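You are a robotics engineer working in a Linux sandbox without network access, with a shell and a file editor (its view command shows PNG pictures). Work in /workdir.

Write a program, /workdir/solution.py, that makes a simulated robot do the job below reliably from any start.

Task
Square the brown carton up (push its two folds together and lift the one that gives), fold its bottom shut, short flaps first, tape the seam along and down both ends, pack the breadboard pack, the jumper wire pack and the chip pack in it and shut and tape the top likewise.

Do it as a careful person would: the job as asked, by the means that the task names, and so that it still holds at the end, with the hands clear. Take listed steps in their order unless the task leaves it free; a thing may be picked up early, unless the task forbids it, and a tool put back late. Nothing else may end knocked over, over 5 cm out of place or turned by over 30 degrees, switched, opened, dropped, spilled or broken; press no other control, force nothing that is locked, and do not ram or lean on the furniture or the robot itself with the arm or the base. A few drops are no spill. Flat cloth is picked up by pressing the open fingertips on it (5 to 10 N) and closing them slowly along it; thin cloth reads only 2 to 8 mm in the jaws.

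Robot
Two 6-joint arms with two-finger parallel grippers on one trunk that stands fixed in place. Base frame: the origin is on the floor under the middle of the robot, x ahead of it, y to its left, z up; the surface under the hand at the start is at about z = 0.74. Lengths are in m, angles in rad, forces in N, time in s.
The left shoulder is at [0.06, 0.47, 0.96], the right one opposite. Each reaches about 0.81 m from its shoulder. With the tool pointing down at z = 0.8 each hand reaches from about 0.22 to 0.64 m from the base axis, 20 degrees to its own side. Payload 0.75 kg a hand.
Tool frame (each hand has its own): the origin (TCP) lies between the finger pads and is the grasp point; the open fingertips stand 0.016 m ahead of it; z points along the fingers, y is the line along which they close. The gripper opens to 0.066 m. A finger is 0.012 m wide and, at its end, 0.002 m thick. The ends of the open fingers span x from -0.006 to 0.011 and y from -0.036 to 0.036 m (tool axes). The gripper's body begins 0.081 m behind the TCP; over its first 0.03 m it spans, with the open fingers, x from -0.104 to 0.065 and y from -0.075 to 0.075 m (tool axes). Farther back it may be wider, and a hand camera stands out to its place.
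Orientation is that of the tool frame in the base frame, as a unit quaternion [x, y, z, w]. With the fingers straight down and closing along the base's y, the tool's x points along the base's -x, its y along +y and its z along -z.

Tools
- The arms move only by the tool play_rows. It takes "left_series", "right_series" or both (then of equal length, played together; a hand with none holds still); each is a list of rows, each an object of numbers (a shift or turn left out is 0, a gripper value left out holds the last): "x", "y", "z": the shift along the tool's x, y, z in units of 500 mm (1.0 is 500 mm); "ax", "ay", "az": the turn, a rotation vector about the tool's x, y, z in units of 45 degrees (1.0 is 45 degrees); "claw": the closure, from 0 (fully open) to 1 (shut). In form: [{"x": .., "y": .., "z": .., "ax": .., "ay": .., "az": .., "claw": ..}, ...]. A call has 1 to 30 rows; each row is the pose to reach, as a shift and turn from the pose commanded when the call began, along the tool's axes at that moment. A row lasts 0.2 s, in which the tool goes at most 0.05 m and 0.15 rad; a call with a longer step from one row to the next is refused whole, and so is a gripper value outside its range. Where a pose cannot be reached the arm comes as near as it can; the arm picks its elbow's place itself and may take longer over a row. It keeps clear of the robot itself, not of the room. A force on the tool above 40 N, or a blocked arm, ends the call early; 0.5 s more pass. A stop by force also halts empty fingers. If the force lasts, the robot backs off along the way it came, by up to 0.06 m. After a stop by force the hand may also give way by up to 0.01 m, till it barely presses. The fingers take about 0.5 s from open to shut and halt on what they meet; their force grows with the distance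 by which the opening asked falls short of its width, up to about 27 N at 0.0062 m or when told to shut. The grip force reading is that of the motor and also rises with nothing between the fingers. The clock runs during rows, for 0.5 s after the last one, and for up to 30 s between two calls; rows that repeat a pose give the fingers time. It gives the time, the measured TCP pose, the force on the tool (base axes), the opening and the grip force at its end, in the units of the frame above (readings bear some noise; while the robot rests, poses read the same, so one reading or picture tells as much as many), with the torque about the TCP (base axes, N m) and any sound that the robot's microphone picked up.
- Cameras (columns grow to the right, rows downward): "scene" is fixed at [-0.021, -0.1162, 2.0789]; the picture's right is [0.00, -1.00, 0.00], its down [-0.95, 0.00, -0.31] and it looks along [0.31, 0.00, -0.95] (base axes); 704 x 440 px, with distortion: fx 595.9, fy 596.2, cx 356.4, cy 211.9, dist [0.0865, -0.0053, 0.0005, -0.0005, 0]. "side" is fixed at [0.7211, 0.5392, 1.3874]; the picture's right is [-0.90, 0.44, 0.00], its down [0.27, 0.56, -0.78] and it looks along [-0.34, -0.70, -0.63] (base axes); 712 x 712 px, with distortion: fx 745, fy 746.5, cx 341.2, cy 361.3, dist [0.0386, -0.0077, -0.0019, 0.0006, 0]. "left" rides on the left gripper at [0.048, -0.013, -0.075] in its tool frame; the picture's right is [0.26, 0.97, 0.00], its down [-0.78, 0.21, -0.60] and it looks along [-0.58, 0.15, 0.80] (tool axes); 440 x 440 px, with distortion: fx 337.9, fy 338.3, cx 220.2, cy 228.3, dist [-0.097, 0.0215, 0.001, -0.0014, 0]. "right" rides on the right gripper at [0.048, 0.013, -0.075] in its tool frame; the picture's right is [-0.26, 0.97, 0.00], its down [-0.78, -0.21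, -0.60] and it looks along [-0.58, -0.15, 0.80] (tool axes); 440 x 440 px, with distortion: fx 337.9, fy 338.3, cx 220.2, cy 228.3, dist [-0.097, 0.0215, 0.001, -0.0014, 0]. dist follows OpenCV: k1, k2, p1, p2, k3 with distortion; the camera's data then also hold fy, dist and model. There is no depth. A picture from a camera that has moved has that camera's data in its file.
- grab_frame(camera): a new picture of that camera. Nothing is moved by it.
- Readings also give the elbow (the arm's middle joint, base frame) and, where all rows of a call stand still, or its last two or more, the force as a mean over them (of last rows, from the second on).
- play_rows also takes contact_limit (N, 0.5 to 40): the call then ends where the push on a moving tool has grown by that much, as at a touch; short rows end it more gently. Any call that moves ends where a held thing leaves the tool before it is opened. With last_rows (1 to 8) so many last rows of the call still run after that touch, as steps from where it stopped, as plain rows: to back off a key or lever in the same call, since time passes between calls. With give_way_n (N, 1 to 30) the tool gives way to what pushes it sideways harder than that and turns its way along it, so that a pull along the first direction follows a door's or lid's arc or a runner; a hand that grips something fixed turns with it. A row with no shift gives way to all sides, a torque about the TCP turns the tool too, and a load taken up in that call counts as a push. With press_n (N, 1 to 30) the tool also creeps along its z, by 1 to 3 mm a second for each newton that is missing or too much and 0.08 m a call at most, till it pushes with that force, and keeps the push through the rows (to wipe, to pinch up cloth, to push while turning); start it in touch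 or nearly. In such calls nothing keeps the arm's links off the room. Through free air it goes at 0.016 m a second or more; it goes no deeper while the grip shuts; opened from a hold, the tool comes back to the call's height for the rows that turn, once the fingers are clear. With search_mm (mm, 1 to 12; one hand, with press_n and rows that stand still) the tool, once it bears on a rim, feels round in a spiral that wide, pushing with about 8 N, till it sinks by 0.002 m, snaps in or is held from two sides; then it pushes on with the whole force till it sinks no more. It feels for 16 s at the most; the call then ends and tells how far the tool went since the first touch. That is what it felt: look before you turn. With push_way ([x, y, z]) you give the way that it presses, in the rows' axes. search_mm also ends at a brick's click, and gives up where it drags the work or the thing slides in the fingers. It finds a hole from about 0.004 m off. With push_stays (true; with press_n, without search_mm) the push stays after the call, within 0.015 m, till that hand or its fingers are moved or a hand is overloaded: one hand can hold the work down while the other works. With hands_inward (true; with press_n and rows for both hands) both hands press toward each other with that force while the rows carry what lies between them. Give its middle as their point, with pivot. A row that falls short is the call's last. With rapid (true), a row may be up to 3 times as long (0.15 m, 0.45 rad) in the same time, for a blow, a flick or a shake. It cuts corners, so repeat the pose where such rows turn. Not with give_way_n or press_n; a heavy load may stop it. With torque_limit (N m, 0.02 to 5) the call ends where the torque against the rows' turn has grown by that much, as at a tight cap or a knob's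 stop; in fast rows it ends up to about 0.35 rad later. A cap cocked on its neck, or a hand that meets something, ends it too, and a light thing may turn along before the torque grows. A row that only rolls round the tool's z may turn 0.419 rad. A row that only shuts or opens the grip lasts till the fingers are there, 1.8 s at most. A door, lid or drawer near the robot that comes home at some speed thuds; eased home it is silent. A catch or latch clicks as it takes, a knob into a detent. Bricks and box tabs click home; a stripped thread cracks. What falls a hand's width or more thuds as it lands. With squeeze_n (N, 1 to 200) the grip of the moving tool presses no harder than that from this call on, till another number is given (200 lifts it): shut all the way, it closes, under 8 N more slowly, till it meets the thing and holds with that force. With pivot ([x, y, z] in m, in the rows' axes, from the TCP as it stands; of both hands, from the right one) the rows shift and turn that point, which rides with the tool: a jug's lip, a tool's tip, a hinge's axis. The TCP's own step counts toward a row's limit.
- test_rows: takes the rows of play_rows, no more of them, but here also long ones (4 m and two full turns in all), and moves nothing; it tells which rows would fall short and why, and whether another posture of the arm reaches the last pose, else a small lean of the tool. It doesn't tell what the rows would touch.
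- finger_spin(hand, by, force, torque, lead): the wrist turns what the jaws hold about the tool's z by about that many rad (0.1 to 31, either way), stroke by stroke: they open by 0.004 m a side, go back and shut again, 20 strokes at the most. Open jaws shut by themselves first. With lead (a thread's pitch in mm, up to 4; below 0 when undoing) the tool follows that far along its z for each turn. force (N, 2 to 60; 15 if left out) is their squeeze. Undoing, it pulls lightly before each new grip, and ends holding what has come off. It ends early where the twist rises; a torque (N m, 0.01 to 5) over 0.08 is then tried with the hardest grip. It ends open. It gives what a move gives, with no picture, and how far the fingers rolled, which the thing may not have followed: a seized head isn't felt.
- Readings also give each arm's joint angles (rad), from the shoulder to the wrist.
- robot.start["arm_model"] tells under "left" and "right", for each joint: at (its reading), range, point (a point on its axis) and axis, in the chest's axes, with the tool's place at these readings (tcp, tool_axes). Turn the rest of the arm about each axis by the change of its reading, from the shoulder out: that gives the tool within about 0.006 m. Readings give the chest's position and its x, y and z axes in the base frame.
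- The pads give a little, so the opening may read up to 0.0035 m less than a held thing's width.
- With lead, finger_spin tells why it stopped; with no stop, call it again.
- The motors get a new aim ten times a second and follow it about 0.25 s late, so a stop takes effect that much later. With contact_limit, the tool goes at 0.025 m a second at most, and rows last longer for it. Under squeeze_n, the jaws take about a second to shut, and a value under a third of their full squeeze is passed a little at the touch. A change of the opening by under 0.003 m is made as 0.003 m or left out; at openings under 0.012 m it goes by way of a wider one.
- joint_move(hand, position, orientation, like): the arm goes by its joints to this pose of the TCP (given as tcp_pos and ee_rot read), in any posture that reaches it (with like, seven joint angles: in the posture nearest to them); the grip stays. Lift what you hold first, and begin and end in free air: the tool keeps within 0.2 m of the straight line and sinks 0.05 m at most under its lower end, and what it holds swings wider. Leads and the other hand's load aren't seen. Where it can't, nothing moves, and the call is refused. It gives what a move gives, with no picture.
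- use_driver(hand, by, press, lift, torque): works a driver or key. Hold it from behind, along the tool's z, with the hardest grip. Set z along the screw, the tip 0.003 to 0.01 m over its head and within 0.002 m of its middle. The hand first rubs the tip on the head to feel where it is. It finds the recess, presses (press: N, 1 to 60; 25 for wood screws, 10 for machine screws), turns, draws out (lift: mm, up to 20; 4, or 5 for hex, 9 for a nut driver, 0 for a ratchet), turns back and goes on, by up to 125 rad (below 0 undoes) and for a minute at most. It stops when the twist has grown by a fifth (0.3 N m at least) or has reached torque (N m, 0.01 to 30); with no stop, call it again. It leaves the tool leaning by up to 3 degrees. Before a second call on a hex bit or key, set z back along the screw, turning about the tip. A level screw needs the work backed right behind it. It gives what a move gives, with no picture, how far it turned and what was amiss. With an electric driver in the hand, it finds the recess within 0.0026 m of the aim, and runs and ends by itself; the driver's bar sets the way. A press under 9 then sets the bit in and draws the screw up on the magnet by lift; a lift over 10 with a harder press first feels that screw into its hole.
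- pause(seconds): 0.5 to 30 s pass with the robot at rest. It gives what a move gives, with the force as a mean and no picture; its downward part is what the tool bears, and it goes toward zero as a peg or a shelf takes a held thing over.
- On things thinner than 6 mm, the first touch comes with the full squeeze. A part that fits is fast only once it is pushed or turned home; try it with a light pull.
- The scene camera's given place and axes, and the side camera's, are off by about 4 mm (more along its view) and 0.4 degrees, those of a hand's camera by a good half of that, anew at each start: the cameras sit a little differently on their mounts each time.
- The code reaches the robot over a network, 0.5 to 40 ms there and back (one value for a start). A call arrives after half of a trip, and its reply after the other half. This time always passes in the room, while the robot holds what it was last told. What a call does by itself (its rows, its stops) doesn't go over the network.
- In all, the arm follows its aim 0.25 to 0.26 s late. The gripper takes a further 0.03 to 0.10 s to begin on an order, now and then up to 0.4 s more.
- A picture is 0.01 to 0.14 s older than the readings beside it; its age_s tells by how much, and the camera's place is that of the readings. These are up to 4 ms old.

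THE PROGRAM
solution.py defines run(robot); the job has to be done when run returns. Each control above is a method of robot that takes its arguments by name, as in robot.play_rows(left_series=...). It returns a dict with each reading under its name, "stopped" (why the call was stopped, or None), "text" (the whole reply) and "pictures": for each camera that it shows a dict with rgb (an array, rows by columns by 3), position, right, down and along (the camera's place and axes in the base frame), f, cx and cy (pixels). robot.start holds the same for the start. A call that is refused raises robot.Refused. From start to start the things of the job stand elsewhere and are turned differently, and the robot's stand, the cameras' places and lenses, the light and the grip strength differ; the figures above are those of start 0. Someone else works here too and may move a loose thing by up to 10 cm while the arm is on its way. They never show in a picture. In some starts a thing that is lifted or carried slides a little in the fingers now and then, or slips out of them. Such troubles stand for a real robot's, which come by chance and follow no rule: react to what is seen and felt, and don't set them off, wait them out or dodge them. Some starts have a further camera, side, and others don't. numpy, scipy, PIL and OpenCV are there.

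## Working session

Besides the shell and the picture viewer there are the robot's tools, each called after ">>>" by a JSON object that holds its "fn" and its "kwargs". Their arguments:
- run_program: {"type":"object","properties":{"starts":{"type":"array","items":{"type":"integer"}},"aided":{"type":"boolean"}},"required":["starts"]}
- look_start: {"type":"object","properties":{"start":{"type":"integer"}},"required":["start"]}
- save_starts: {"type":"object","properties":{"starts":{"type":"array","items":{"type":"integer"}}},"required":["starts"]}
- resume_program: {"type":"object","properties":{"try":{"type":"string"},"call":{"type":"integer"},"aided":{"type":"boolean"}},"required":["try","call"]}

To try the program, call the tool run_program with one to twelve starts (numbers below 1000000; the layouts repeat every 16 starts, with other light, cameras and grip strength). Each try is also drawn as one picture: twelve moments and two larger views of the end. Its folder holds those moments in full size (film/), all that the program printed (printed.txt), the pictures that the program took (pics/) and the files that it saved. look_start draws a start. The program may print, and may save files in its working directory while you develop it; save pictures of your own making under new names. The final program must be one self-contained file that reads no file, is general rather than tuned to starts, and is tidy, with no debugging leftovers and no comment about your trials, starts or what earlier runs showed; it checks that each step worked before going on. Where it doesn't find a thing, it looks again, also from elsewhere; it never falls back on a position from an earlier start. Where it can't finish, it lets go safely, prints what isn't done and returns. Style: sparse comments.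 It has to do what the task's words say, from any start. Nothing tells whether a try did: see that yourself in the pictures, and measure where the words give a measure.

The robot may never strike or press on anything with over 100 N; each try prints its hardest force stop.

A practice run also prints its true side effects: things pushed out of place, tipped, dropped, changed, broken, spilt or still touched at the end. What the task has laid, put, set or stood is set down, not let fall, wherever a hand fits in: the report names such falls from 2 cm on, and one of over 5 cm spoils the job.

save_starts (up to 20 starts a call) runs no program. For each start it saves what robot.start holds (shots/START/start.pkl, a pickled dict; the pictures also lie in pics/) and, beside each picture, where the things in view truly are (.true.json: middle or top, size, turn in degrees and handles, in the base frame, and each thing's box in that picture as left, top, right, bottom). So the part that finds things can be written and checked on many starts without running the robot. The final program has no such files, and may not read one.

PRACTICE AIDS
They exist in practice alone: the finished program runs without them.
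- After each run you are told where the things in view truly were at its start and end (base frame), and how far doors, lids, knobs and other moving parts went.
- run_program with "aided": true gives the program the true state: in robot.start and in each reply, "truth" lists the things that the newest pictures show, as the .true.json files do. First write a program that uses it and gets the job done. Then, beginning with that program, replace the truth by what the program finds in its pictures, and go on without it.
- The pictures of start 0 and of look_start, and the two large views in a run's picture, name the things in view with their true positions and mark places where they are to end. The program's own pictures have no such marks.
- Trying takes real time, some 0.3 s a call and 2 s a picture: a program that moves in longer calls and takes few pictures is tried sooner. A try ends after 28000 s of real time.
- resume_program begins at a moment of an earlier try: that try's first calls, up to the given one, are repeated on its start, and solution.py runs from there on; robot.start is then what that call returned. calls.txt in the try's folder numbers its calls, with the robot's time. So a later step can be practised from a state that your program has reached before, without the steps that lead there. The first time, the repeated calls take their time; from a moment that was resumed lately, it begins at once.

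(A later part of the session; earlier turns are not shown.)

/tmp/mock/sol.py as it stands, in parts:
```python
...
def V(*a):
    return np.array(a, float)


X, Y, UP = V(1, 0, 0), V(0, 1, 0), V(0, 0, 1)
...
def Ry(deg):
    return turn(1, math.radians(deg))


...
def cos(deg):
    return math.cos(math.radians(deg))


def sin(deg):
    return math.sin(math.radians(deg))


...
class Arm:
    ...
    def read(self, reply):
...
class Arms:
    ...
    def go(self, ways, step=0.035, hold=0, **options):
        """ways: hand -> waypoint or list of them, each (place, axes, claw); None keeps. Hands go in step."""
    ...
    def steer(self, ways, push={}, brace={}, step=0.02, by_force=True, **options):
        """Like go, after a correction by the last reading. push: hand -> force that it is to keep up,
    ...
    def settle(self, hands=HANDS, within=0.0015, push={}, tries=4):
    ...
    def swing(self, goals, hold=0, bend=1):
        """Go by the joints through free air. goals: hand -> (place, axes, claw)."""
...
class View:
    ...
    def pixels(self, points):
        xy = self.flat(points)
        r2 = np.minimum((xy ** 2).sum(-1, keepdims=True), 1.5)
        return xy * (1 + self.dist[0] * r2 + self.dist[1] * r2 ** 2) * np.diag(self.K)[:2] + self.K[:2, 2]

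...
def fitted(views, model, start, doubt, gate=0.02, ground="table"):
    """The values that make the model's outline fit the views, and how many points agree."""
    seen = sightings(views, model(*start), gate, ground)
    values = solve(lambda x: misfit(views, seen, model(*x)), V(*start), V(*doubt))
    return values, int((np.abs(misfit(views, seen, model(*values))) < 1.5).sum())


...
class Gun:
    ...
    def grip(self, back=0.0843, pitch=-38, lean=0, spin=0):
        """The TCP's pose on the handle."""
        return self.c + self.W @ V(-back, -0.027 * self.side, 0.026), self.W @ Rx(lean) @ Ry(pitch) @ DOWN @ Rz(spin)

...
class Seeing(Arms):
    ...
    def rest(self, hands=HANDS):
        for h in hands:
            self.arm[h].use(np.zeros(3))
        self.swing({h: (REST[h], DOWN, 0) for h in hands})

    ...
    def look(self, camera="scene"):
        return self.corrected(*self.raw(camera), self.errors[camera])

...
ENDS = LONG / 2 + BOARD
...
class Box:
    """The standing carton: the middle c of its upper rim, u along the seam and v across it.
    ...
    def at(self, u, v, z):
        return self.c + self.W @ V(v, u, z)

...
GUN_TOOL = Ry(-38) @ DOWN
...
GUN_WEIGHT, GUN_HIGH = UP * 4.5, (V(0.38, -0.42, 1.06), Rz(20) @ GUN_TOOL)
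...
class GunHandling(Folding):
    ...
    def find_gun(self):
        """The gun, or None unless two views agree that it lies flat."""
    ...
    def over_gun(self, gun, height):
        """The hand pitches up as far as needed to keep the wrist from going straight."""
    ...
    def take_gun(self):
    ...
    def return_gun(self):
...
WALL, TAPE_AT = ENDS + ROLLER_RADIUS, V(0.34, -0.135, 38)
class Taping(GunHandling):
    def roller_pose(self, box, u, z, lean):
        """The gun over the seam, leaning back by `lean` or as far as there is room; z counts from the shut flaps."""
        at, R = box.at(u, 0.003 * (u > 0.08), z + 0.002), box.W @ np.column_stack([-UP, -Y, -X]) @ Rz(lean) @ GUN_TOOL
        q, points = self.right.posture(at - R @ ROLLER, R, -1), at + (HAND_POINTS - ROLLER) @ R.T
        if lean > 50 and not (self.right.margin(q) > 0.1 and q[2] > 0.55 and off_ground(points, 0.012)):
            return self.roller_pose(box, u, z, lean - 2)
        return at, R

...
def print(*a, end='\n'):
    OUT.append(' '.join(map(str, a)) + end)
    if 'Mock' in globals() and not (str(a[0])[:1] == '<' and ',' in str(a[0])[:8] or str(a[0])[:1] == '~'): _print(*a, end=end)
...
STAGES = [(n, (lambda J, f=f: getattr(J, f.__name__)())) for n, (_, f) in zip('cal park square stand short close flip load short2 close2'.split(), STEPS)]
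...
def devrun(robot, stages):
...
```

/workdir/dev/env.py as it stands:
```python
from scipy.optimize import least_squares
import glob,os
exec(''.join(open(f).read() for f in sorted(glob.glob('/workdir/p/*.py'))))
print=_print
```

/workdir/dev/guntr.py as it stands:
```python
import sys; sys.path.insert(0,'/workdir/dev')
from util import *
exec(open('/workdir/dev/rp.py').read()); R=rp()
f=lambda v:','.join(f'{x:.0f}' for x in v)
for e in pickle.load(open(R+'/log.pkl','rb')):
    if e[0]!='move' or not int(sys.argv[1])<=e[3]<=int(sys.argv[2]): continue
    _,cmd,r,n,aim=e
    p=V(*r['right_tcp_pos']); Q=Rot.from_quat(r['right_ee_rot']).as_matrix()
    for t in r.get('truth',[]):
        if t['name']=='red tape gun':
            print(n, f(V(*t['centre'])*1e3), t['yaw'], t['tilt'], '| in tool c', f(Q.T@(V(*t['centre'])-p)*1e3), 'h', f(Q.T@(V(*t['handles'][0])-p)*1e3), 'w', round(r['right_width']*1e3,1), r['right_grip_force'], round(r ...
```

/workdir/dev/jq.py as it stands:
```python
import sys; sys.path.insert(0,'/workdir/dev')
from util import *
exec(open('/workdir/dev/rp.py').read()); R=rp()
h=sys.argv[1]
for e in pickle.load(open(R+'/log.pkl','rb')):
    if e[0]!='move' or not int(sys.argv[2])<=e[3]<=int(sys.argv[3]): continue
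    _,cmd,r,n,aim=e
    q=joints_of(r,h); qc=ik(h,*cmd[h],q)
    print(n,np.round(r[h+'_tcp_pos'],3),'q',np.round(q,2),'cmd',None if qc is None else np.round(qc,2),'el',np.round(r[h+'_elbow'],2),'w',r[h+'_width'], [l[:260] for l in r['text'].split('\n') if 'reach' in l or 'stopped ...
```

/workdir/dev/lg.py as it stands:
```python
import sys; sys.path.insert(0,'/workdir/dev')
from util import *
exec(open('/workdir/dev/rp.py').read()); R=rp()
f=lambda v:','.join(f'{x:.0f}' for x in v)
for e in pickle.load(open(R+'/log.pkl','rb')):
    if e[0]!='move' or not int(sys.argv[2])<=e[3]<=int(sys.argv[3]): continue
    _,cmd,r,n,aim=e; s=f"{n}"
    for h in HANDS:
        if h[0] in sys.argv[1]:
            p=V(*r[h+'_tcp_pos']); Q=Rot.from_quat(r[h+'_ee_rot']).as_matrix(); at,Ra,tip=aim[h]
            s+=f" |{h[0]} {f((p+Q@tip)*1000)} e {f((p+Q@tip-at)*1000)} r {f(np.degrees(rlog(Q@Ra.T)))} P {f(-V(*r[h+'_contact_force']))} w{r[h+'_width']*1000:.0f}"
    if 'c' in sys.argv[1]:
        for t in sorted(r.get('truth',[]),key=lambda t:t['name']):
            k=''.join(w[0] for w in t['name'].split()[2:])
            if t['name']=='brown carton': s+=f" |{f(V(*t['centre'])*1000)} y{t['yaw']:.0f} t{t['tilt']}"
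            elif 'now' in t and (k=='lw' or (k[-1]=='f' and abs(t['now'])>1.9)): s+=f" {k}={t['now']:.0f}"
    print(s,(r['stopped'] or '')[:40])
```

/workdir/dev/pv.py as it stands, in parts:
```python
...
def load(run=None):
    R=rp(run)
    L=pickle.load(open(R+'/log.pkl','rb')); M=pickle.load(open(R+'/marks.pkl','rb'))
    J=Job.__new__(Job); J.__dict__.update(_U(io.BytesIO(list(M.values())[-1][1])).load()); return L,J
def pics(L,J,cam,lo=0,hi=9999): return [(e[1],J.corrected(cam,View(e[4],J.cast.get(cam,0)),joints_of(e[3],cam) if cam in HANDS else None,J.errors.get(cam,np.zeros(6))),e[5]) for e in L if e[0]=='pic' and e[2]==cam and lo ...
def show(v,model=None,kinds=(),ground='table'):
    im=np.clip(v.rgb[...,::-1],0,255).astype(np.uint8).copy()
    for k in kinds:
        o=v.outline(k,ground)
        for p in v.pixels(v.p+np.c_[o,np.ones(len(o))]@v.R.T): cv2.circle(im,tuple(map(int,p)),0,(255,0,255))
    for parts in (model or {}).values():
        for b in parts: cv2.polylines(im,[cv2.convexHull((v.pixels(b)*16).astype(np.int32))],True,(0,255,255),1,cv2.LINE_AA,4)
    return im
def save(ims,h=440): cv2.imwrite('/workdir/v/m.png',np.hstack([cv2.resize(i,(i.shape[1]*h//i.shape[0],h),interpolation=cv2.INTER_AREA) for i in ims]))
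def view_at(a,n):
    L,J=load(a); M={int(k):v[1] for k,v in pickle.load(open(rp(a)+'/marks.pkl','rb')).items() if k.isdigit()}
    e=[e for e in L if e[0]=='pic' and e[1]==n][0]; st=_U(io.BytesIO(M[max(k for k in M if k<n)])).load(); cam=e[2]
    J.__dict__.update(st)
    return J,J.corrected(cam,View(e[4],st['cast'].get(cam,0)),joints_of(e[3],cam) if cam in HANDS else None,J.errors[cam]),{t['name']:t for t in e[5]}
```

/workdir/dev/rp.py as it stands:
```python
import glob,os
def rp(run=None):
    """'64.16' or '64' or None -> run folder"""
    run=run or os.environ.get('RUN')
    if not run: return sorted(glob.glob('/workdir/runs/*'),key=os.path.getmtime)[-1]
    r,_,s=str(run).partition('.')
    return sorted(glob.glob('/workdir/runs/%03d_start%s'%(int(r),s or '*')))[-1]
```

```bash
cd /workdir; cat p/d_look.py
```

```text
# Looking for things, and learning the errors of the arms and cameras

REST = {"left": V(0.24, 0.27, 1.06), "right": V(0.24, -0.45, 1.06)}
EYE = V(0.048, 0, -0.075)
SIGHT = unit(V(-0.42, 0, 0.91))
SURVEY = {"left": (V(0.3, 0.1, TABLE), V(0.5, 0.1, TABLE), V(0.4, -0.1, TABLE), V(0.36, 0.42, BENCH)),
          "right": (V(0.4, -0.48, TABLE), V(0.3, -0.3, TABLE), V(0.45, -0.2, TABLE))}
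ON_TABLE, ON_BENCH = np.abs(GRID[..., 1] + 0.04) < 0.28, (GRID[..., 1] > 0.22) & (GRID[..., 0] < 0.53)
ARM_DOUBT = np.r_[0.02, 0.007, 0.01, 0.06, 0.06, 0.06, [0.003] * 3, [0.004] * 3, [0.002] * 3]


def tour(postures, start, n):
    """n postures that differ much from each other, in a short order."""
    apart = lambda a, b: np.linalg.norm((a - b) * (2, 2, 2, 1, 1, 0.7))
    chosen, way = postures[:1], [start]
    while len(chosen) < min(n, len(postures)):
        chosen.append(max(postures, key=lambda q: min(apart(q, other) for other in chosen)))
    while chosen:
        way.append(chosen.pop(int(np.argmin([apart(q, way[-1]) for q in chosen]))))
    return way[1:]


class Seeing(Arms):
    def __init__(self, robot):
        super().__init__(robot)
        self.errors = {"left": np.zeros(15), "right": np.zeros(15), "scene": np.zeros(6)}
        self.cast = {}

    def rest(self, hands=HANDS):
        for h in hands:
            self.arm[h].use(np.zeros(3))
        self.swing({h: (REST[h], DOWN, 0) for h in hands})

    def raw(self, camera):
        view = View(self.robot.grab_frame(camera=camera)["pictures"][camera], self.cast.get(camera, 0.0))
        self.cast[camera] = view.cast
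        return camera, view, joints_of(self.reply, camera) if camera in HANDS else None

    @staticmethod
    def base_shift(h, errors):
        """The readings are nearly right with the arm straight ahead."""
        ahead = posture(h, V(0.4, SHOULDER[h][1], 0.85), DOWN)
        return errors[6:9] + fk(h, ahead)[0] - fk(h, ahead + errors[:6])[0]

    def corrected(self, camera, view, q, errors):
        """errors of a hand: joint offsets, base shift, camera turn, camera shift; else turn and shift."""
        if q is None:
            return view.moved(rv(errors[:3]), errors[3:])
        (p0, R0), (p1, R1) = fk(camera, q), fk(camera, q + errors[:6])
        place = p1 + self.base_shift(camera, errors) + R1 @ (R0.T @ (view.p - p0) + errors[12:])
        return view.moved(R1 @ rv(errors[9:12]) @ R0.T, place - view.p)

    def look(self, camera="scene"):
        return self.corrected(*self.raw(camera), self.errors[camera])

    def vantages(self, h, target, distances=(0.3,)):
        """Postures, in free air, from which the hand's camera sees the target; the upright ones first."""
        a, found = self.arm[h], []
        for tilt, pitch, spin, far in product((10, 25, 40, 55), (0, -20, 20), (0, 40, -40, 80, -80, 120, -120), distances):
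            R = Rx(-SIDE[h] * tilt) @ Ry(pitch) @ Rz(-SIDE[h] * spin) @ DOWN
            p = target - R @ (EYE + SIGHT * far)
            q, wrist = a.posture(p, R), p - R[:, 2] * HAND
            if (a.margin(q) > 0.25 and q[4] > 0.35 and abs(q[3]) < 1.7 and 0.2 < p[0] < 0.52 and p[2] > 0.87
                    and min(p[1], wrist[1]) > -0.52 and (R @ SIGHT)[2] < -0.6):
                found.append(q)
        return found

    def peer(self, h, q):
        self.arm[h].use(np.zeros(3))
        self.swing({h: (*self.arm[h].fk(q), 0)}, hold=2)

    def around(self, middle, u, hands=HANDS):
        """Views of the carton from its ends and from above."""
        goals = {}
        for h in hands:
            a, target = self.arm[h], middle + SIDE[h] * u * 0.03
            poses = [a.fk(q) for q in self.vantages(h, target, (0.33,))]
            goals[h] = (*max(poses, key=lambda pose: -pose[1] @ SIGHT @ (SIDE[h] * u + UP), default=(REST[h], DOWN)), 0)
            a.use(np.zeros(3))
        self.swing(goals, hold=2)
        views = [self.look(h) for h in hands]
        self.rest(hands)
        return views + [self.look()]

    def unmoved(self, carton):
        """A last look before the hands touch the carton."""
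        view = self.look()
        gaps = np.abs(misfit([view], sightings([view], carton.model(), 0.11), carton.model()))
        if (gaps > 4).sum() > 30 + 0.25 * len(gaps):
            raise Trouble("the carton has been moved")

    def search(self, what, spot, hands=HANDS):
        """spot(view) finds the thing or gives None. Looks from above first, then with the hands."""
        found = spot(self.look())
        for h in hands:
            if found is not None:
                break
            for target in SURVEY[h]:
                for q in self.vantages(h, target)[:found is None]:
                    self.peer(h, q)
                    found = spot(self.look(h))
                    found = spot(self.look()) if found is None else found
            self.rest([h])
        if found is None:
            raise Unseen(f"the {what} is not to be seen")
        return found

    @staticmethod
    def spot_card(view):
        """The carton's rough place and turn, whichever way it stands."""
        for points in blobs(view.plan("card", 0.83) | view.plan("roll", 0.83), 3)[:1]:
            if len(points) > 3000:
                middle, _, angle = rectangle(points)
                return middle, wrapped(angle - 15, 90) + 15

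    @staticmethod
    def spot_flat(view):
        for points in blobs(view.plan("card", TABLE + 0.01), 2)[:1]:
            middle, sides, angle = rectangle(points)
            if np.abs(sides - (0.34, 0.24)).max() < 0.05:
                yaw = wrapped(angle - 90)
                return fitted([view], lying, (*middle + Rz(yaw)[:2, 1] * SHORT / 2, yaw), (0.02, 0.02, 5))[0]

    @staticmethod
    def spot_gun(view):
        best, found, red = 0.7, None, GRID[view.plan("red", TABLE + 0.04)]
        roll = view.plan("roll", TABLE + 0.05) & (GRID[..., 0] < 0.68)
        for side, points in ((side, points) for side, join in ((1, 2), (-1, 16)) for points in blobs(roll, join)[:3]):
            if len(points) > 450 + 250 * side:
                (x, y), _ = cv2.minEnclosingCircle(points[np.linalg.norm(points - np.median(points, 0), axis=1) < 0.07].astype(np.float32))
                covered = lambda yaw: (np.abs((red - (x, y)) @ Rz(yaw)[:2, :2] + (0.125, 0.026 * side)) < (0.06, 0.015)).all(1).sum()
                gun = Gun(x, y, max(range(-180, 180, 5), key=covered), side).refitted([view], 0.02)[0]
                shares = [view.traced(parts[0], view.outline(kind)) for kind, parts in gun.model().items()]
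                if min(shares) > 0.2 and sum(shares) > best:
                    best, found = sum(shares), gun
        return found

    @staticmethod
    def spot_roll(view):
        """However the gun has come to rest: a point on the line of sight to its roll, that line, and the way to its handle."""
        z = TABLE + 0.06
        roll, red = view.plan("roll", z), view.plan("red", z) & (GRID[..., 1] < 0.1)
        bulk = ndimage.gaussian_filter((roll | red) * 1.0, 12) * (grown(red, 30) & grown(roll, 20))
        if bulk.max() > 0.35:
            middle = V(*GRID[bulk == bulk.max()][0], z)
            return middle, unit(middle - view.p), unit(V(*GRID[red].mean(0), z) - middle)

    @staticmethod
    def spot_pack(name, view):
        kind, size = PACKS[name]
        best, found = 0.4, None
        for (ground, z, area), (join, gate) in product((("table", TABLE, ON_TABLE), ("bench", BENCH, ON_BENCH)), ((7, 0.03), (1, 0.012))):
            outline = view.outline(kind, ground)
            for points in blobs(view.plan(kind, z + size[2]) & area, join)[:4]:
                middle, sides, yaw = rectangle(points)
                for lie, start in product((size, size[[0, 2, 1]], size[[1, 2, 0]]), (yaw, yaw + 90)):
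                    if len(points) < 60 or sides[0] > size[0] + 0.05 or best > (0.8 if lie is size else 0.6):
                        break
                    model = lambda x, y, turn: {kind: block(V(x, y, z + lie[2] / 2), Rz(turn), lie)[None]}
                    pose = fitted([view], model, (*middle, start), (0.015, 0.015, 20), gate, ground)[0]
                    (x, y, turn), _ = fitted([view], model, pose, (0.005, 0.005, 5), 0.005, ground)
                    corners = model(x, y, turn)[kind][0]
                    score = view.traced(corners, outline) * (1 if lie is size else 0.8)
                    if score > best and view.fills(corners, kind):
                        best, found = score, Pack(name, V(x, y, z + lie[2] / 2), turn, lie)
        return found

    def calibrate(self):
        """Both hands look at the flat carton from many sides; what makes all views agree is the errors."""
        for _ in range(3):
            flat = self.search("flat carton", self.spot_flat)
            middle = V(*flat[:2], TABLE) - Rz(flat[2])[:, 1] * SHORT / 2
            shots = []
            for h in HANDS:
                for q in tour(self.vantages(h, middle + SIDE[h] * Y * 0.05, (0.23, 0.31)), self.arm[h].q, 9):
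                    self.peer(h, q)
                    shots.append(self.raw(h))
                self.rest([h])
            shots.append(self.raw("scene"))
            again = self.spot_flat(self.corrected(*shots[-1], self.errors["scene"]))
            if again is None or np.abs((again - flat) / (0.004, 0.004, 1)).max() > 1:
                continue
            parts = lambda x: {"left": x[3:18], "right": x[18:33], "scene": x[33:]}
            views = lambda x: [self.corrected(*shot, parts(x)[shot[0]]) for shot in shots]
            x, doubt = np.r_[flat, np.zeros(36)], np.r_[0.02, 0.02, 3, ARM_DOUBT, ARM_DOUBT, [0.007] * 3, [0.005] * 3]
            seen = sightings(views(x), lying(*flat), 0.06)
            x = solve(lambda x: misfit(views(x), seen, lying(*x[:3])), x, doubt, (40, 30, 20, 12, 6, 3, 2, 1, 1, 1))
            good = (np.abs(misfit(views(x), seen, lying(*x[:3]))) < 1.5).mean()
            if good > 0.7:
                self.errors = parts(x)
                for h, a in self.arm.items():
                    a.offsets, a.base = self.errors[h][:6], self.base_shift(h, self.errors[h])
                    a.read(self.reply)
                    self.travel(h, a.posture(REST[h], DOWN))
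                return
        raise Trouble("the cameras do not agree on where the carton is")
```

```bash
cd /workdir; cp -r p dev/p_ctx13; cat > dev/x9.py <<'E'
def hold(J):
    J.carton = Box('bottom', *TAPE_AT)
    gun = J.find_gun()
    J.swing({"right": GUN_HIGH}); J.swing({"right": (*J.over_gun(gun, 0.045), 0)}, bend=-1)
    for back, pitch, up in ((0.0843, -38, 0), (0.0843, -34, 0), (0.0843, -28, 0), (0.094, -38, 0), (0.0843, -38, 0.008)):
        p, R = gun.grip(back, pitch)
        J.steer({"right": (p + UP * (0.012 + up), R)}); J.steer({"right": (p + UP * up, R)}, step=0.006); J.settle(["right"], 0.001)
        J.go({"right": (None, None, 1)}, hold=5); J.look('right'); J.go({"right": (None, None, 0)}, hold=3)
    J.steer({"right": J.over_gun(gun, 0.045)}); J.rest(["right"])
    J.take_gun(); J.look('right'); J.look()
    J.swing({"right": J.roller_pose(J.carton, -WALL - 0.04, 0.07, -45)}); J.look('right'); J.look()
    J.return_gun()
def run(robot): devrun(robot, STAGES[:1] + [('hold', hold)])
E
./mk dev/x9.py
```

```text
(no output)
```

>>> {"fn": "run_program", "kwargs": {"starts": [35], "aided": true}}

```text
start 35: the program ran to its end; ended at 185 s after 120 calls; force stops 0; side effects: none; picture: runs/084_start35/film.png
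truly, at the start (base frame, m): brown carton middle [0.487, -0.042, 0.742], turned -73.0 degrees; breadboard pack middle [0.524, 0.144, 0.75], turned 2.0 degrees; brown carton inside top [0.444, -0.055, 0.813], turned -73.0 degrees; jumper wire pack middle [0.393, 0.122, 0.753], turned 4.0 degrees; chip pack middle [0.311, 0.037, 0.752], turned -98.0 degrees; brown carton back bottom flap middle [0.446, -0.201, 0.751], turned to 0.0 degrees (shut 90.0, open 0.0); brown carton front bottom flap middle [0.404, -0.068, 0.742], turned to 0.0 degrees (shut 90.0, open 0.0); brown carton back wall middle [0.529, -0.176, 0.751], turned to 178.0 degrees (shut 90.0, open 0.0); brown carton left bottom flap middle [0.399, -0.038, 0.748], turned to 0.0 degrees (shut 90.0, open 0.0); brown carton left wall middle [0.478, -0.013, 0.748], turned to 2.0 degrees (shut 90.0, open 0.0); brown carton back top flap middle [0.611, -0.15, 0.751], turned to 0.0 degrees (shut 90.0, open 0.0); red tape gun middle [0.522, -0.421, 0.769], turned 34.0 degrees; brown carton front top flap middle [0.569, -0.016, 0.742], turned to 0.0 degrees (shut 90.0, open 0.0); brown carton left top flap middle [0.556, 0.011, 0.748], turned to 0.0 degrees (shut 90.0, open 0.0); red meter lead middle [0.57, 0.408, 0.806]; black meter lead middle [0.577, 0.406, 0.806]
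truly, at the end (base frame, m): brown carton middle [0.487, -0.042, 0.742], turned -73.0 degrees; breadboard pack middle [0.524, 0.144, 0.75], turned 2.0 degrees; brown carton inside top [0.444, -0.055, 0.813], turned -73.0 degrees; jumper wire pack middle [0.393, 0.122, 0.753], turned 4.0 degrees; chip pack middle [0.311, 0.037, 0.752], turned -98.0 degrees; red tape gun middle [0.528, -0.424, 0.769], turned 35.0 degrees; red meter lead middle [0.57, 0.408, 0.806]; black meter lead middle [0.577, 0.406, 0.806]
truly, parts that move: brown carton back bottom flap turns from 90 (shut) to 0 (open) degrees: 0 at the start, 0 to 0 on the way, 0 at the end; brown carton front bottom flap turns from 90 (shut) to 0 (open) degrees: 0 at the start, 0 to 0 on the way, 0 at the end; brown carton back wall turns from 90 (shut) to 0 (open) degrees: 178 at the start, 178 to 178 on the way, 178 at the end; brown carton left bottom flap turns from 90 (shut) to 0 (open) degrees: 0 at the start, 0 to 0 on the way, 0 at the end; brown carton left wall turns from 90 (shut) to 0 (open) degrees: 2 at the start, 2 to 2 on the way, 2 at the end; brown carton back top flap turns from 90 (shut) to 0 (open) degrees: 0 at the start, 0 to 0 on the way, 0 at the end; brown carton front top flap turns from 90 (shut) to 0 (open) degrees: 0 at the start, 0 to 0 on the way, 0 at the end; brown carton left top flap turns from 90 (shut) to 0 (open) degrees: 0 at the start, 0 to 0 on the way, 0 at the end
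```

```bash
cd /workdir; cat > /tmp/a.py <<'E'
exec(open('dev/pv.py').read())
L,J=load('84.35')
P=pics(L,J,'right',60); print([p[0] for p in P])
P=P[-8:]
ims=[show(v) for n,v,t in P if n!=P[-3][0]]
S=pics(L,J,'scene',100); print([p[0] for p in S])
ims.append(cv2.resize(show(S[-1][1])[100:320,380:600],(440,440)))
im=np.vstack([np.hstack(ims[:4]),np.hstack(ims[4:8])])
cv2.imwrite('v/m.png',cv2.resize(im,None,fx=.7,fy=.7,interpolation=cv2.INTER_AREA))
E
python3 /tmp/a.py
```

```text
[65, 72, 81, 87, 93, 97, 107, 111]
[108, 112]
```

View /workdir/v/m.png

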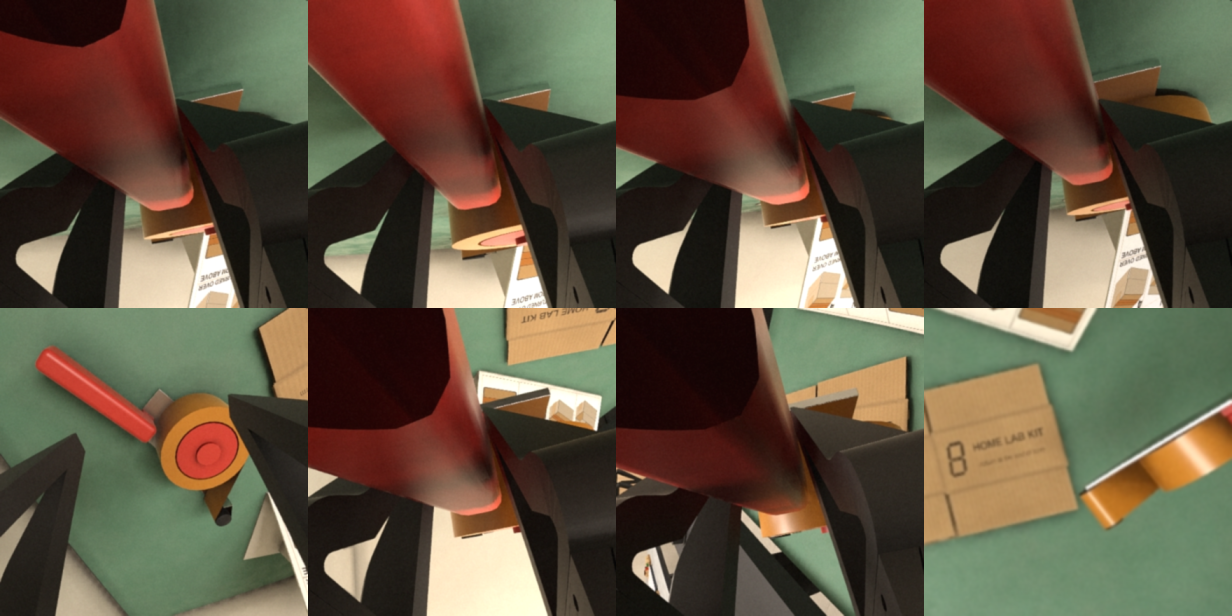

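```bash
cd /workdir; RUN=83.45 python3 dev/lg.py rc 802 822 | cut -c1-110; RUN=83.45 python3 dev/guntr.py 803 822 | cut -c1-80; RUN=83.45 python3 dev/jq.py right 802 822; tail -1 runs/083_start45/dev.txt | cut -c200-; grep -n -i refus runs/083_start45/calls.txt | cut -c1-300
```

```text
802 |r 331,-121,851 e 4,-17,-6 r 0,1,-5 P -3,9,4 w23 |394,-75,792 y-52 t90 bbf=90 btf=89 fbf=90 ftf=90 lbf=90 
803 |r 335,-104,845 e 46,-61,-12 r 1,1,-12 P -1,-2,3 w23 |394,-75,792 y-52 t90 bbf=90 btf=89 fbf=90 ftf=90 lbf
804 |r 295,-111,876 e -15,2,3 r 1,1,-1 P -1,-4,4 w22 |394,-75,792 y-52 t90 bbf=90 btf=89 fbf=90 ftf=90 lbf=90 
805 |r 294,-110,925 e -17,3,2 r 2,1,-1 P -1,-0,5 w22 |394,-75,792 y-52 t90 bbf=90 btf=89 fbf=90 ftf=90 lbf=90 
806 |r 291,-111,975 e -19,2,2 r 2,1,-1 P 0,1,6 w22 |394,-75,792 y-52 t90 bbf=90 btf=89 fbf=90 ftf=90 lbf=90 lt
807 |r 289,-111,1027 e -21,2,3 r 2,1,-1 P 1,4,6 w22 |394,-75,792 y-52 t90 bbf=90 btf=89 fbf=90 ftf=90 lbf=90 l
808 |r 289,-111,1027 e -21,2,4 r 2,1,-1 P 1,4,6 w22 |394,-75,792 y-52 t90 bbf=90 btf=89 fbf=90 ftf=90 lbf=90 l
809 |r 289,-111,1027 e -22,2,4 r 2,1,-1 P 0,2,7 w22 |394,-75,792 y-52 t90 bbf=90 btf=89 fbf=90 ftf=90 lbf=90 l
810 |r 288,-111,1027 e -22,2,4 r 2,1,-1 P 0,2,6 w22 |394,-75,792 y-52 t90 bbf=90 btf=89 fbf=90 ftf=90 lbf=90 l
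811 |r 288,-111,1027 e -22,3,4 r 2,1,-1 P 0,2,6 w22 |394,-75,792 y-52 t90 bbf=90 btf=89 fbf=90 ftf=90 lbf=90 l
812 |r 288,-110,1027 e -22,3,4 r 2,1,-1 P -0,1,6 w22 |394,-75,792 y-52 t90 btf=89 ftf=90 ltf=90 lw=88 rtf=90 
813 |r 458,-247,1287 e 78,173,227 r 76,-19,-20 P -2,-3,3 w22 |394,-75,792 y-52 t90 ftf=90 ltf=90 lw=88 
814 |r 408,-271,1299 e -17,-5,17 r 3,-2,1 P -3,-1,1 w22 |394,-75,792 y-52 t90 ftf=90 ltf=90 lw=88 
815 |r 408,-270,1298 e -17,-4,16 r 3,-2,1 P -2,-1,3 w22 |394,-75,792 y-52 t90 ltf=90 lw=88 
816 |r 408,-270,1298 e -17,-4,16 r 3,-2,1 P -3,-2,3 w22 |394,-75,792 y-52 t90 ftf=90 ltf=90 lw=88 
817 |r 378,-420,1053 e -47,-154,-228 r -73,20,19 P -2,-0,4 w22 |394,-75,792 y-52 t90 bbf=90 btf=89 fbf=90 ftf=
818 |r 376,-422,1057 e -4,-2,-3 r 1,-0,-1 P -2,-0,3 w22 |394,-75,792 y-52 t90 bbf=90 btf=89 fbf=90 ftf=90 ltf=
819 |r 386,-576,813 e -3,-5,2 r 1,-1,-1 P -2,2,2 w22 |394,-75,792 y-52 t90 bbf=90 btf=89 ftf=90 ltf=90 lw=88 r
820 |r 393,-575,792 e 4,-4,11 r 1,-3,-1 P 7,-1,-17 w22 |394,-75,792 y-52 t90 bbf=90 btf=89 ftf=90 ltf=90 lw=88
821 |r 401,-576,790 e 12,-5,23 r 1,-4,-1 P 2,-1,-5 w22 |394,-75,792 y-52 t90 bbf=90 btf=89 ftf=90 ltf=90 lw=88
803 392,-98,1001 -3.0 121 | in tool c -1,20,63 h 29,-6,-23 w 22.6 29.7 1230
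804 352,-106,1031 -2.0 120 | in tool c -2,19,63 h 31,-6,-23 w 22.4 30.0 1232
805 350,-106,1079 -4.0 118 | in tool c -3,19,63 h 33,-7,-21 w 22.4 29.9 1233
806 349,-106,1130 -4.0 117 | in tool c -2,19,63 h 33,-7,-21 w 22.4 29.9 1234
807 347,-106,1181 -3.0 117 | in tool c -2,19,63 h 33,-8,-22 w 22.4 30.7 1235
808 347,-105,1181 -3.0 117 | in tool c -2,18,64 h 33,-8,-22 w 22.4 29.8 1236
809 346,-105,1182 -3.0 117 | in tool c -1,18,62 h 33,-8,-22 w 22.4 30.1 1238
810 346,-105,1182 -3.0 117 | in tool c -1,18,63 h 34,-8,-22 w 22.4 30.5 1239
811 346,-105,1182 -3.0 117 | in tool c -1,18,63 h 34,-7,-22 w 22.4 30.6 1240
812 346,-105,1182 -3.0 117 | in tool c -2,18,63 h 34,-7,-22 w 22.4 30.1 1242
813 508,-210,1306 10.0 68 | in tool c 1,17,63 h 35,-8,-22 w 22.4 29.9 1247
814 457,-232,1320 11.0 68 | in tool c 2,18,63 h 36,-7,-22 w 22.4 30.1 1248
815 457,-232,1320 11.0 68 | in tool c 1,19,63 h 36,-7,-22 w 22.4 30.0 1250
816 457,-232,1319 11.0 68 | in tool c 1,18,63 h 36,-7,-22 w 22.4 30.2 1250
817 408,-386,1005 26.0 30 | in tool c -2,22,63 h 32,-4,-22 w 22.4 30.2 1252
818 407,-388,1010 26.0 30 | in tool c -2,21,62 h 33,-4,-23 w 22.4 30.5 1253
819 434,-545,784 16.0 6 | in tool c -23,17,57 h 42,-0,-10 w 21.8 30.0 1258
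820 441,-541,769 16.0 0 | in tool c -27,20,54 h 44,1,-8 w 21.8 29.7 1258
821 449,-543,769 16.0 0 | in tool c -26,20,53 h 43,1,-10 w 21.6 30.3 1260
802 [ 0.331 -0.114  1.042] q [ 1.18 -0.07  1.98  2.17 -0.75  1.11] cmd [ 1.23 -0.08  1.95  2.17 -0.74  1.11] el [ 0.08 -0.43  1.26] w 0.0229 []
803 [ 0.336 -0.093  1.036] q [ 1.22  0.06  1.85  2.15 -0.9   1.2 ] cmd [ 1.42  0.1   1.74  2.17 -0.9   1.18] el [ 0.09 -0.4   1.26] w 0.0226 ['stopped in row 10 (right hand): the arm was blocked; the commanded pose is now the measured one']
804 [ 0.297 -0.102  1.067] q [ 1.32 -0.05  1.87  2.2  -1.    1.17] cmd [ 1.31 -0.06  1.86  2.2  -1.01  1.18] el [ 0.07 -0.43  1.26] w 0.0224 []
805 [ 0.296 -0.102  1.116] q [ 1.32 -0.08  1.73  2.27 -1.1   1.03] cmd [ 1.31 -0.09  1.71  2.27 -1.11  1.02] el [ 0.07 -0.43  1.26] w 0.0224 []
806 [ 0.294 -0.102  1.166] q [ 1.32 -0.08  1.57  2.33 -1.22  0.89] cmd [ 1.31 -0.08  1.54  2.33 -1.22  0.89] el [ 0.07 -0.44  1.26] w 0.0224 []
807 [ 0.292 -0.103  1.218] q [ 1.32 -0.06  1.36  2.37 -1.34  0.76] cmd [ 1.31 -0.04  1.34  2.37 -1.34  0.76] el [ 0.07 -0.43  1.26] w 0.0224 []
808 [ 0.292 -0.103  1.218] q [ 1.32 -0.05  1.36  2.37 -1.34  0.76] cmd [ 1.31 -0.04  1.34  2.37 -1.34  0.76] el [ 0.07 -0.43  1.26] w 0.0224 []
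809 [ 0.292 -0.103  1.218] q [ 1.32 -0.05  1.36  2.37 -1.34  0.76] cmd [ 1.31 -0.04  1.34  2.37 -1.34  0.76] el [ 0.07 -0.43  1.26] w 0.0224 []
810 [ 0.292 -0.103  1.218] q [ 1.32 -0.05  1.36  2.37 -1.34  0.76] cmd [ 1.31 -0.04  1.34  2.37 -1.34  0.76] el [ 0.07 -0.43  1.26] w 0.0224 []
811 [ 0.292 -0.103  1.218] q [ 1.32 -0.05  1.36  2.37 -1.34  0.76] cmd [ 1.31 -0.04  1.34  2.37 -1.34  0.76] el [ 0.07 -0.43  1.26] w 0.0224 []
812 [ 0.292 -0.102  1.218] q [ 1.32 -0.05  1.36  2.37 -1.34  0.76] cmd [ 1.31 -0.04  1.34  2.37 -1.34  0.76] el [ 0.07 -0.43  1.26] w 0.0224 []
813 [ 0.458 -0.247  1.287] q [ 0.52 -0.34  1.86  0.9  -0.02  0.23] cmd [ 0.15 -0.51  2.12  0.47  0.62 -0.3 ] el [ 0.02 -0.49  1.26] w 0.0224 ["right hand out of reach, approached as far as the arm can: row 21 (row 21: the arm can't take that pose from this posture; short by 0.023 m and 0.122 rad)"]
814 [ 0.408 -0.271  1.299] q [ 0.52 -0.52  1.99  0.89  0.01  0.24] cmd [ 0.52 -0.51  1.99  0.08  0.01  1.05] el [-0.02 -0.52  1.25] w 0.0224 []
815 [ 0.408 -0.27   1.298] q [ 0.52 -0.52  1.99  0.89  0.02  0.24] cmd [ 0.52 -0.51  1.99  0.08  0.01  1.05] el [-0.02 -0.52  1.25] w 0.0224 []
816 [ 0.408 -0.27   1.298] q [ 0.52 -0.52  1.99  0.89  0.02  0.23] cmd [ 0.52 -0.51  1.99  0.08  0.01  1.05] el [-0.02 -0.52  1.25] w 0.0224 []
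817 [ 0.378 -0.42   1.053] q [ 0.04 -0.51  2.21  0.27  0.82 -0.41] cmd [ 0.52 -0.51  1.99  0.08  0.01  1.05] el [-0.03 -0.47  1.25] w 0.0224 []
818 [ 0.376 -0.422  1.057] q [ 0.03 -0.52  2.21  0.26  0.83 -0.42] cmd [ 0.03 -0.55  2.2   0.27  0.82 -0.41] el [-0.04 -0.47  1.25] w 0.0224 []
819 [ 0.386 -0.576  0.813] q [-0.6   0.22  2.49 -1.48 -0.51  0.73] cmd [-0.6   0.21  2.5  -1.49 -0.52  0.75] el [ 0.16 -0.54  1.24] w 0.0218 []
820 [ 0.393 -0.575  0.792] q [-0.6   0.32  2.48 -1.29 -0.55  0.52] cmd [-0.59  0.33  2.48 -1.28 -0.55  0.52] el [ 0.18 -0.56  1.23] w 0.0218 []
821 [ 0.401 -0.576  0.79 ] q [-0.59  0.35  2.47 -1.22 -0.57  0.46] cmd [-0.59  0.4   2.47 -1.2  -0.55  0.43] el [ 0.19 -0.56  1.22] w 0.0216 ['stopped in row 3 (right hand): the force on the tool passed its limit at 40 N (the readings are from after the stop); the commanded pose is now the measured one']
<lambda>', 1885), ('close', 1756), ('until', 1699), ('attempt', 1694), ('retreat', 1875), ('retreat', 1682), ('return_gun', 1507), ('steer', 346), ('go', 337), ('play', 310)] call 821
```

```bash
cd /workdir; cat > /tmp/a.py <<'E'
exec(open('dev/pv.py').read())
J,v,T=view_at('84.35',112)
R=J.right
G0=R.axes@GUN_TOOL.T
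def held(pitch,slide):
    G=G0@Ry(pitch); return R.tcp-G0[:,0]*0.05+G@V(0.1343+slide,0.027,-0.026),G
roll=[V(0.054*cos(a),0.054*sin(a),z) for a in range(0,360,10) for z in (0.005,0.054)]
band=[V(0.104+0.0125*cos(a),-0.0597+0.0125*sin(a),z) for a in range(0,360,12) for z in (0.005,0.054)]+[V(0.054*cos(a),0.054*sin(a),z) for a in np.linspace(30,45,6) for z in (0.005,0.054)]
def model(p,s):
    o,G=held(p,s); return {'roll':o+np.array([roll,band])@G.T}
for st in (0,10,20,35):
    print(st,fitted([v],model,(st,0),(10,0.01),0.03))
t=T['red tape gun']; o,G=held(0,0); print(G.T@(V(*t['centre'])-o))
im=show(v,model(0,0),['roll'])
cv2.imwrite('v/m.png',cv2.resize(im[150:300,460:640],None,fx=4,fy=4,interpolation=cv2.INTER_CUBIC))
E
python3 /tmp/a.py
```

```text
0 (array([-0.3987,  0.0018]), 154)
10 (array([-0.4112,  0.0018]), 74)
20 (array([20.,  0.]), 0)
35 (array([35.,  0.]), 0)
[-0.0353 -0.0081  0.0295]
```

View /workdir/v/m.png

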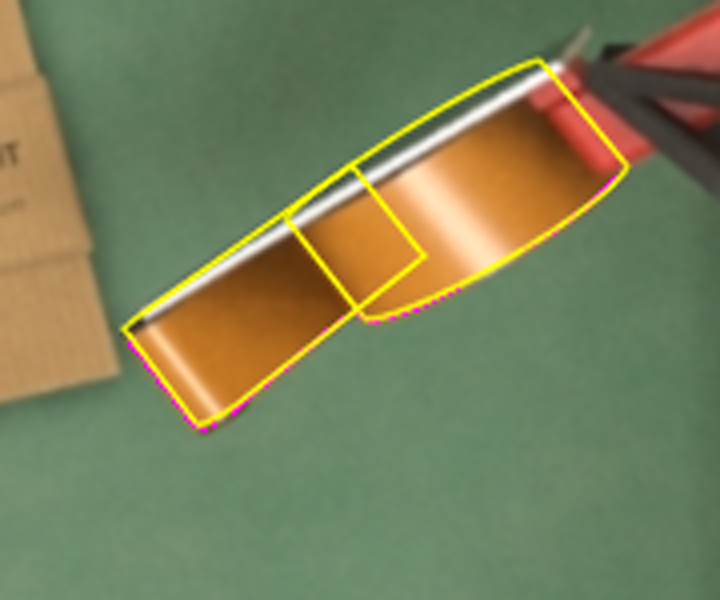

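```bash
cd /workdir; cat > /tmp/a.py <<'E'
exec(open('dev/pv.py').read())
L,J=load('83.45')
print([(e[1],e[2]) for e in L if e[0]=='pic' and 600<e[1]<765])
ims=[]
for n,(x,y,yaw) in ((610,(.341,-.142,36)),(669,(.334,-.125,36)),(734,(.331,-.114,37))):
    n=[e[1] for e in L if e[0]=='pic' and e[2]=='right' and abs(e[1]-n)<5][0]
    J,v,T=view_at('83.45',n); b=Box('top',x,y,yaw); im=show(v)
    for z in (-0.011,-0.028,-0.046):
        px=v.pixels(b.at(-ENDS,0,z)+np.outer((0,-0.045,0.045),b.v))
        print(n,z,ndimage.map_coordinates(v.tint[...,1],px.T[::-1],order=1))
        for p in px: cv2.circle(im,tuple(map(int,p)),2,(255,255,0))
    ims.append(im)
save(ims,400)
E
python3 /tmp/a.py
```

```text
[(612, 'right'), (614, 'scene'), (615, 'scene'), (617, 'right'), (620, 'scene'), (621, 'right'), (668, 'scene'), (670, 'left'), (671, 'right'), (673, 'scene'), (678, 'scene'), (680, 'right'), (683, 'scene'), (684, 'right'), (733, 'scene'), (735, 'left'), (736, 'right'), (738, 'scene'), (740, 'scene'), (754, 'scene'), (756, 'left'), (757, 'right'), (759, 'scene'), (764, 'scene')]
612 -0.011 [-0.6504 -0.6431 -0.1532]
612 -0.028 [-0.6455 -0.6152 -0.1639]
612 -0.046 [-1.2114 -0.6241 -0.1651]
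671 -0.011 [-1.0358 -0.642  -0.1648]
671 -0.028 [-1.096  -0.6378 -0.1777]
671 -0.046 [-0.705  -0.6293 -0.1824]
736 -0.011 [-1.0793 -0.6455 -0.1679]
736 -0.028 [-1.0512 -0.661  -0.1863]
736 -0.046 [-0.607  -0.6436 -0.1702]
```

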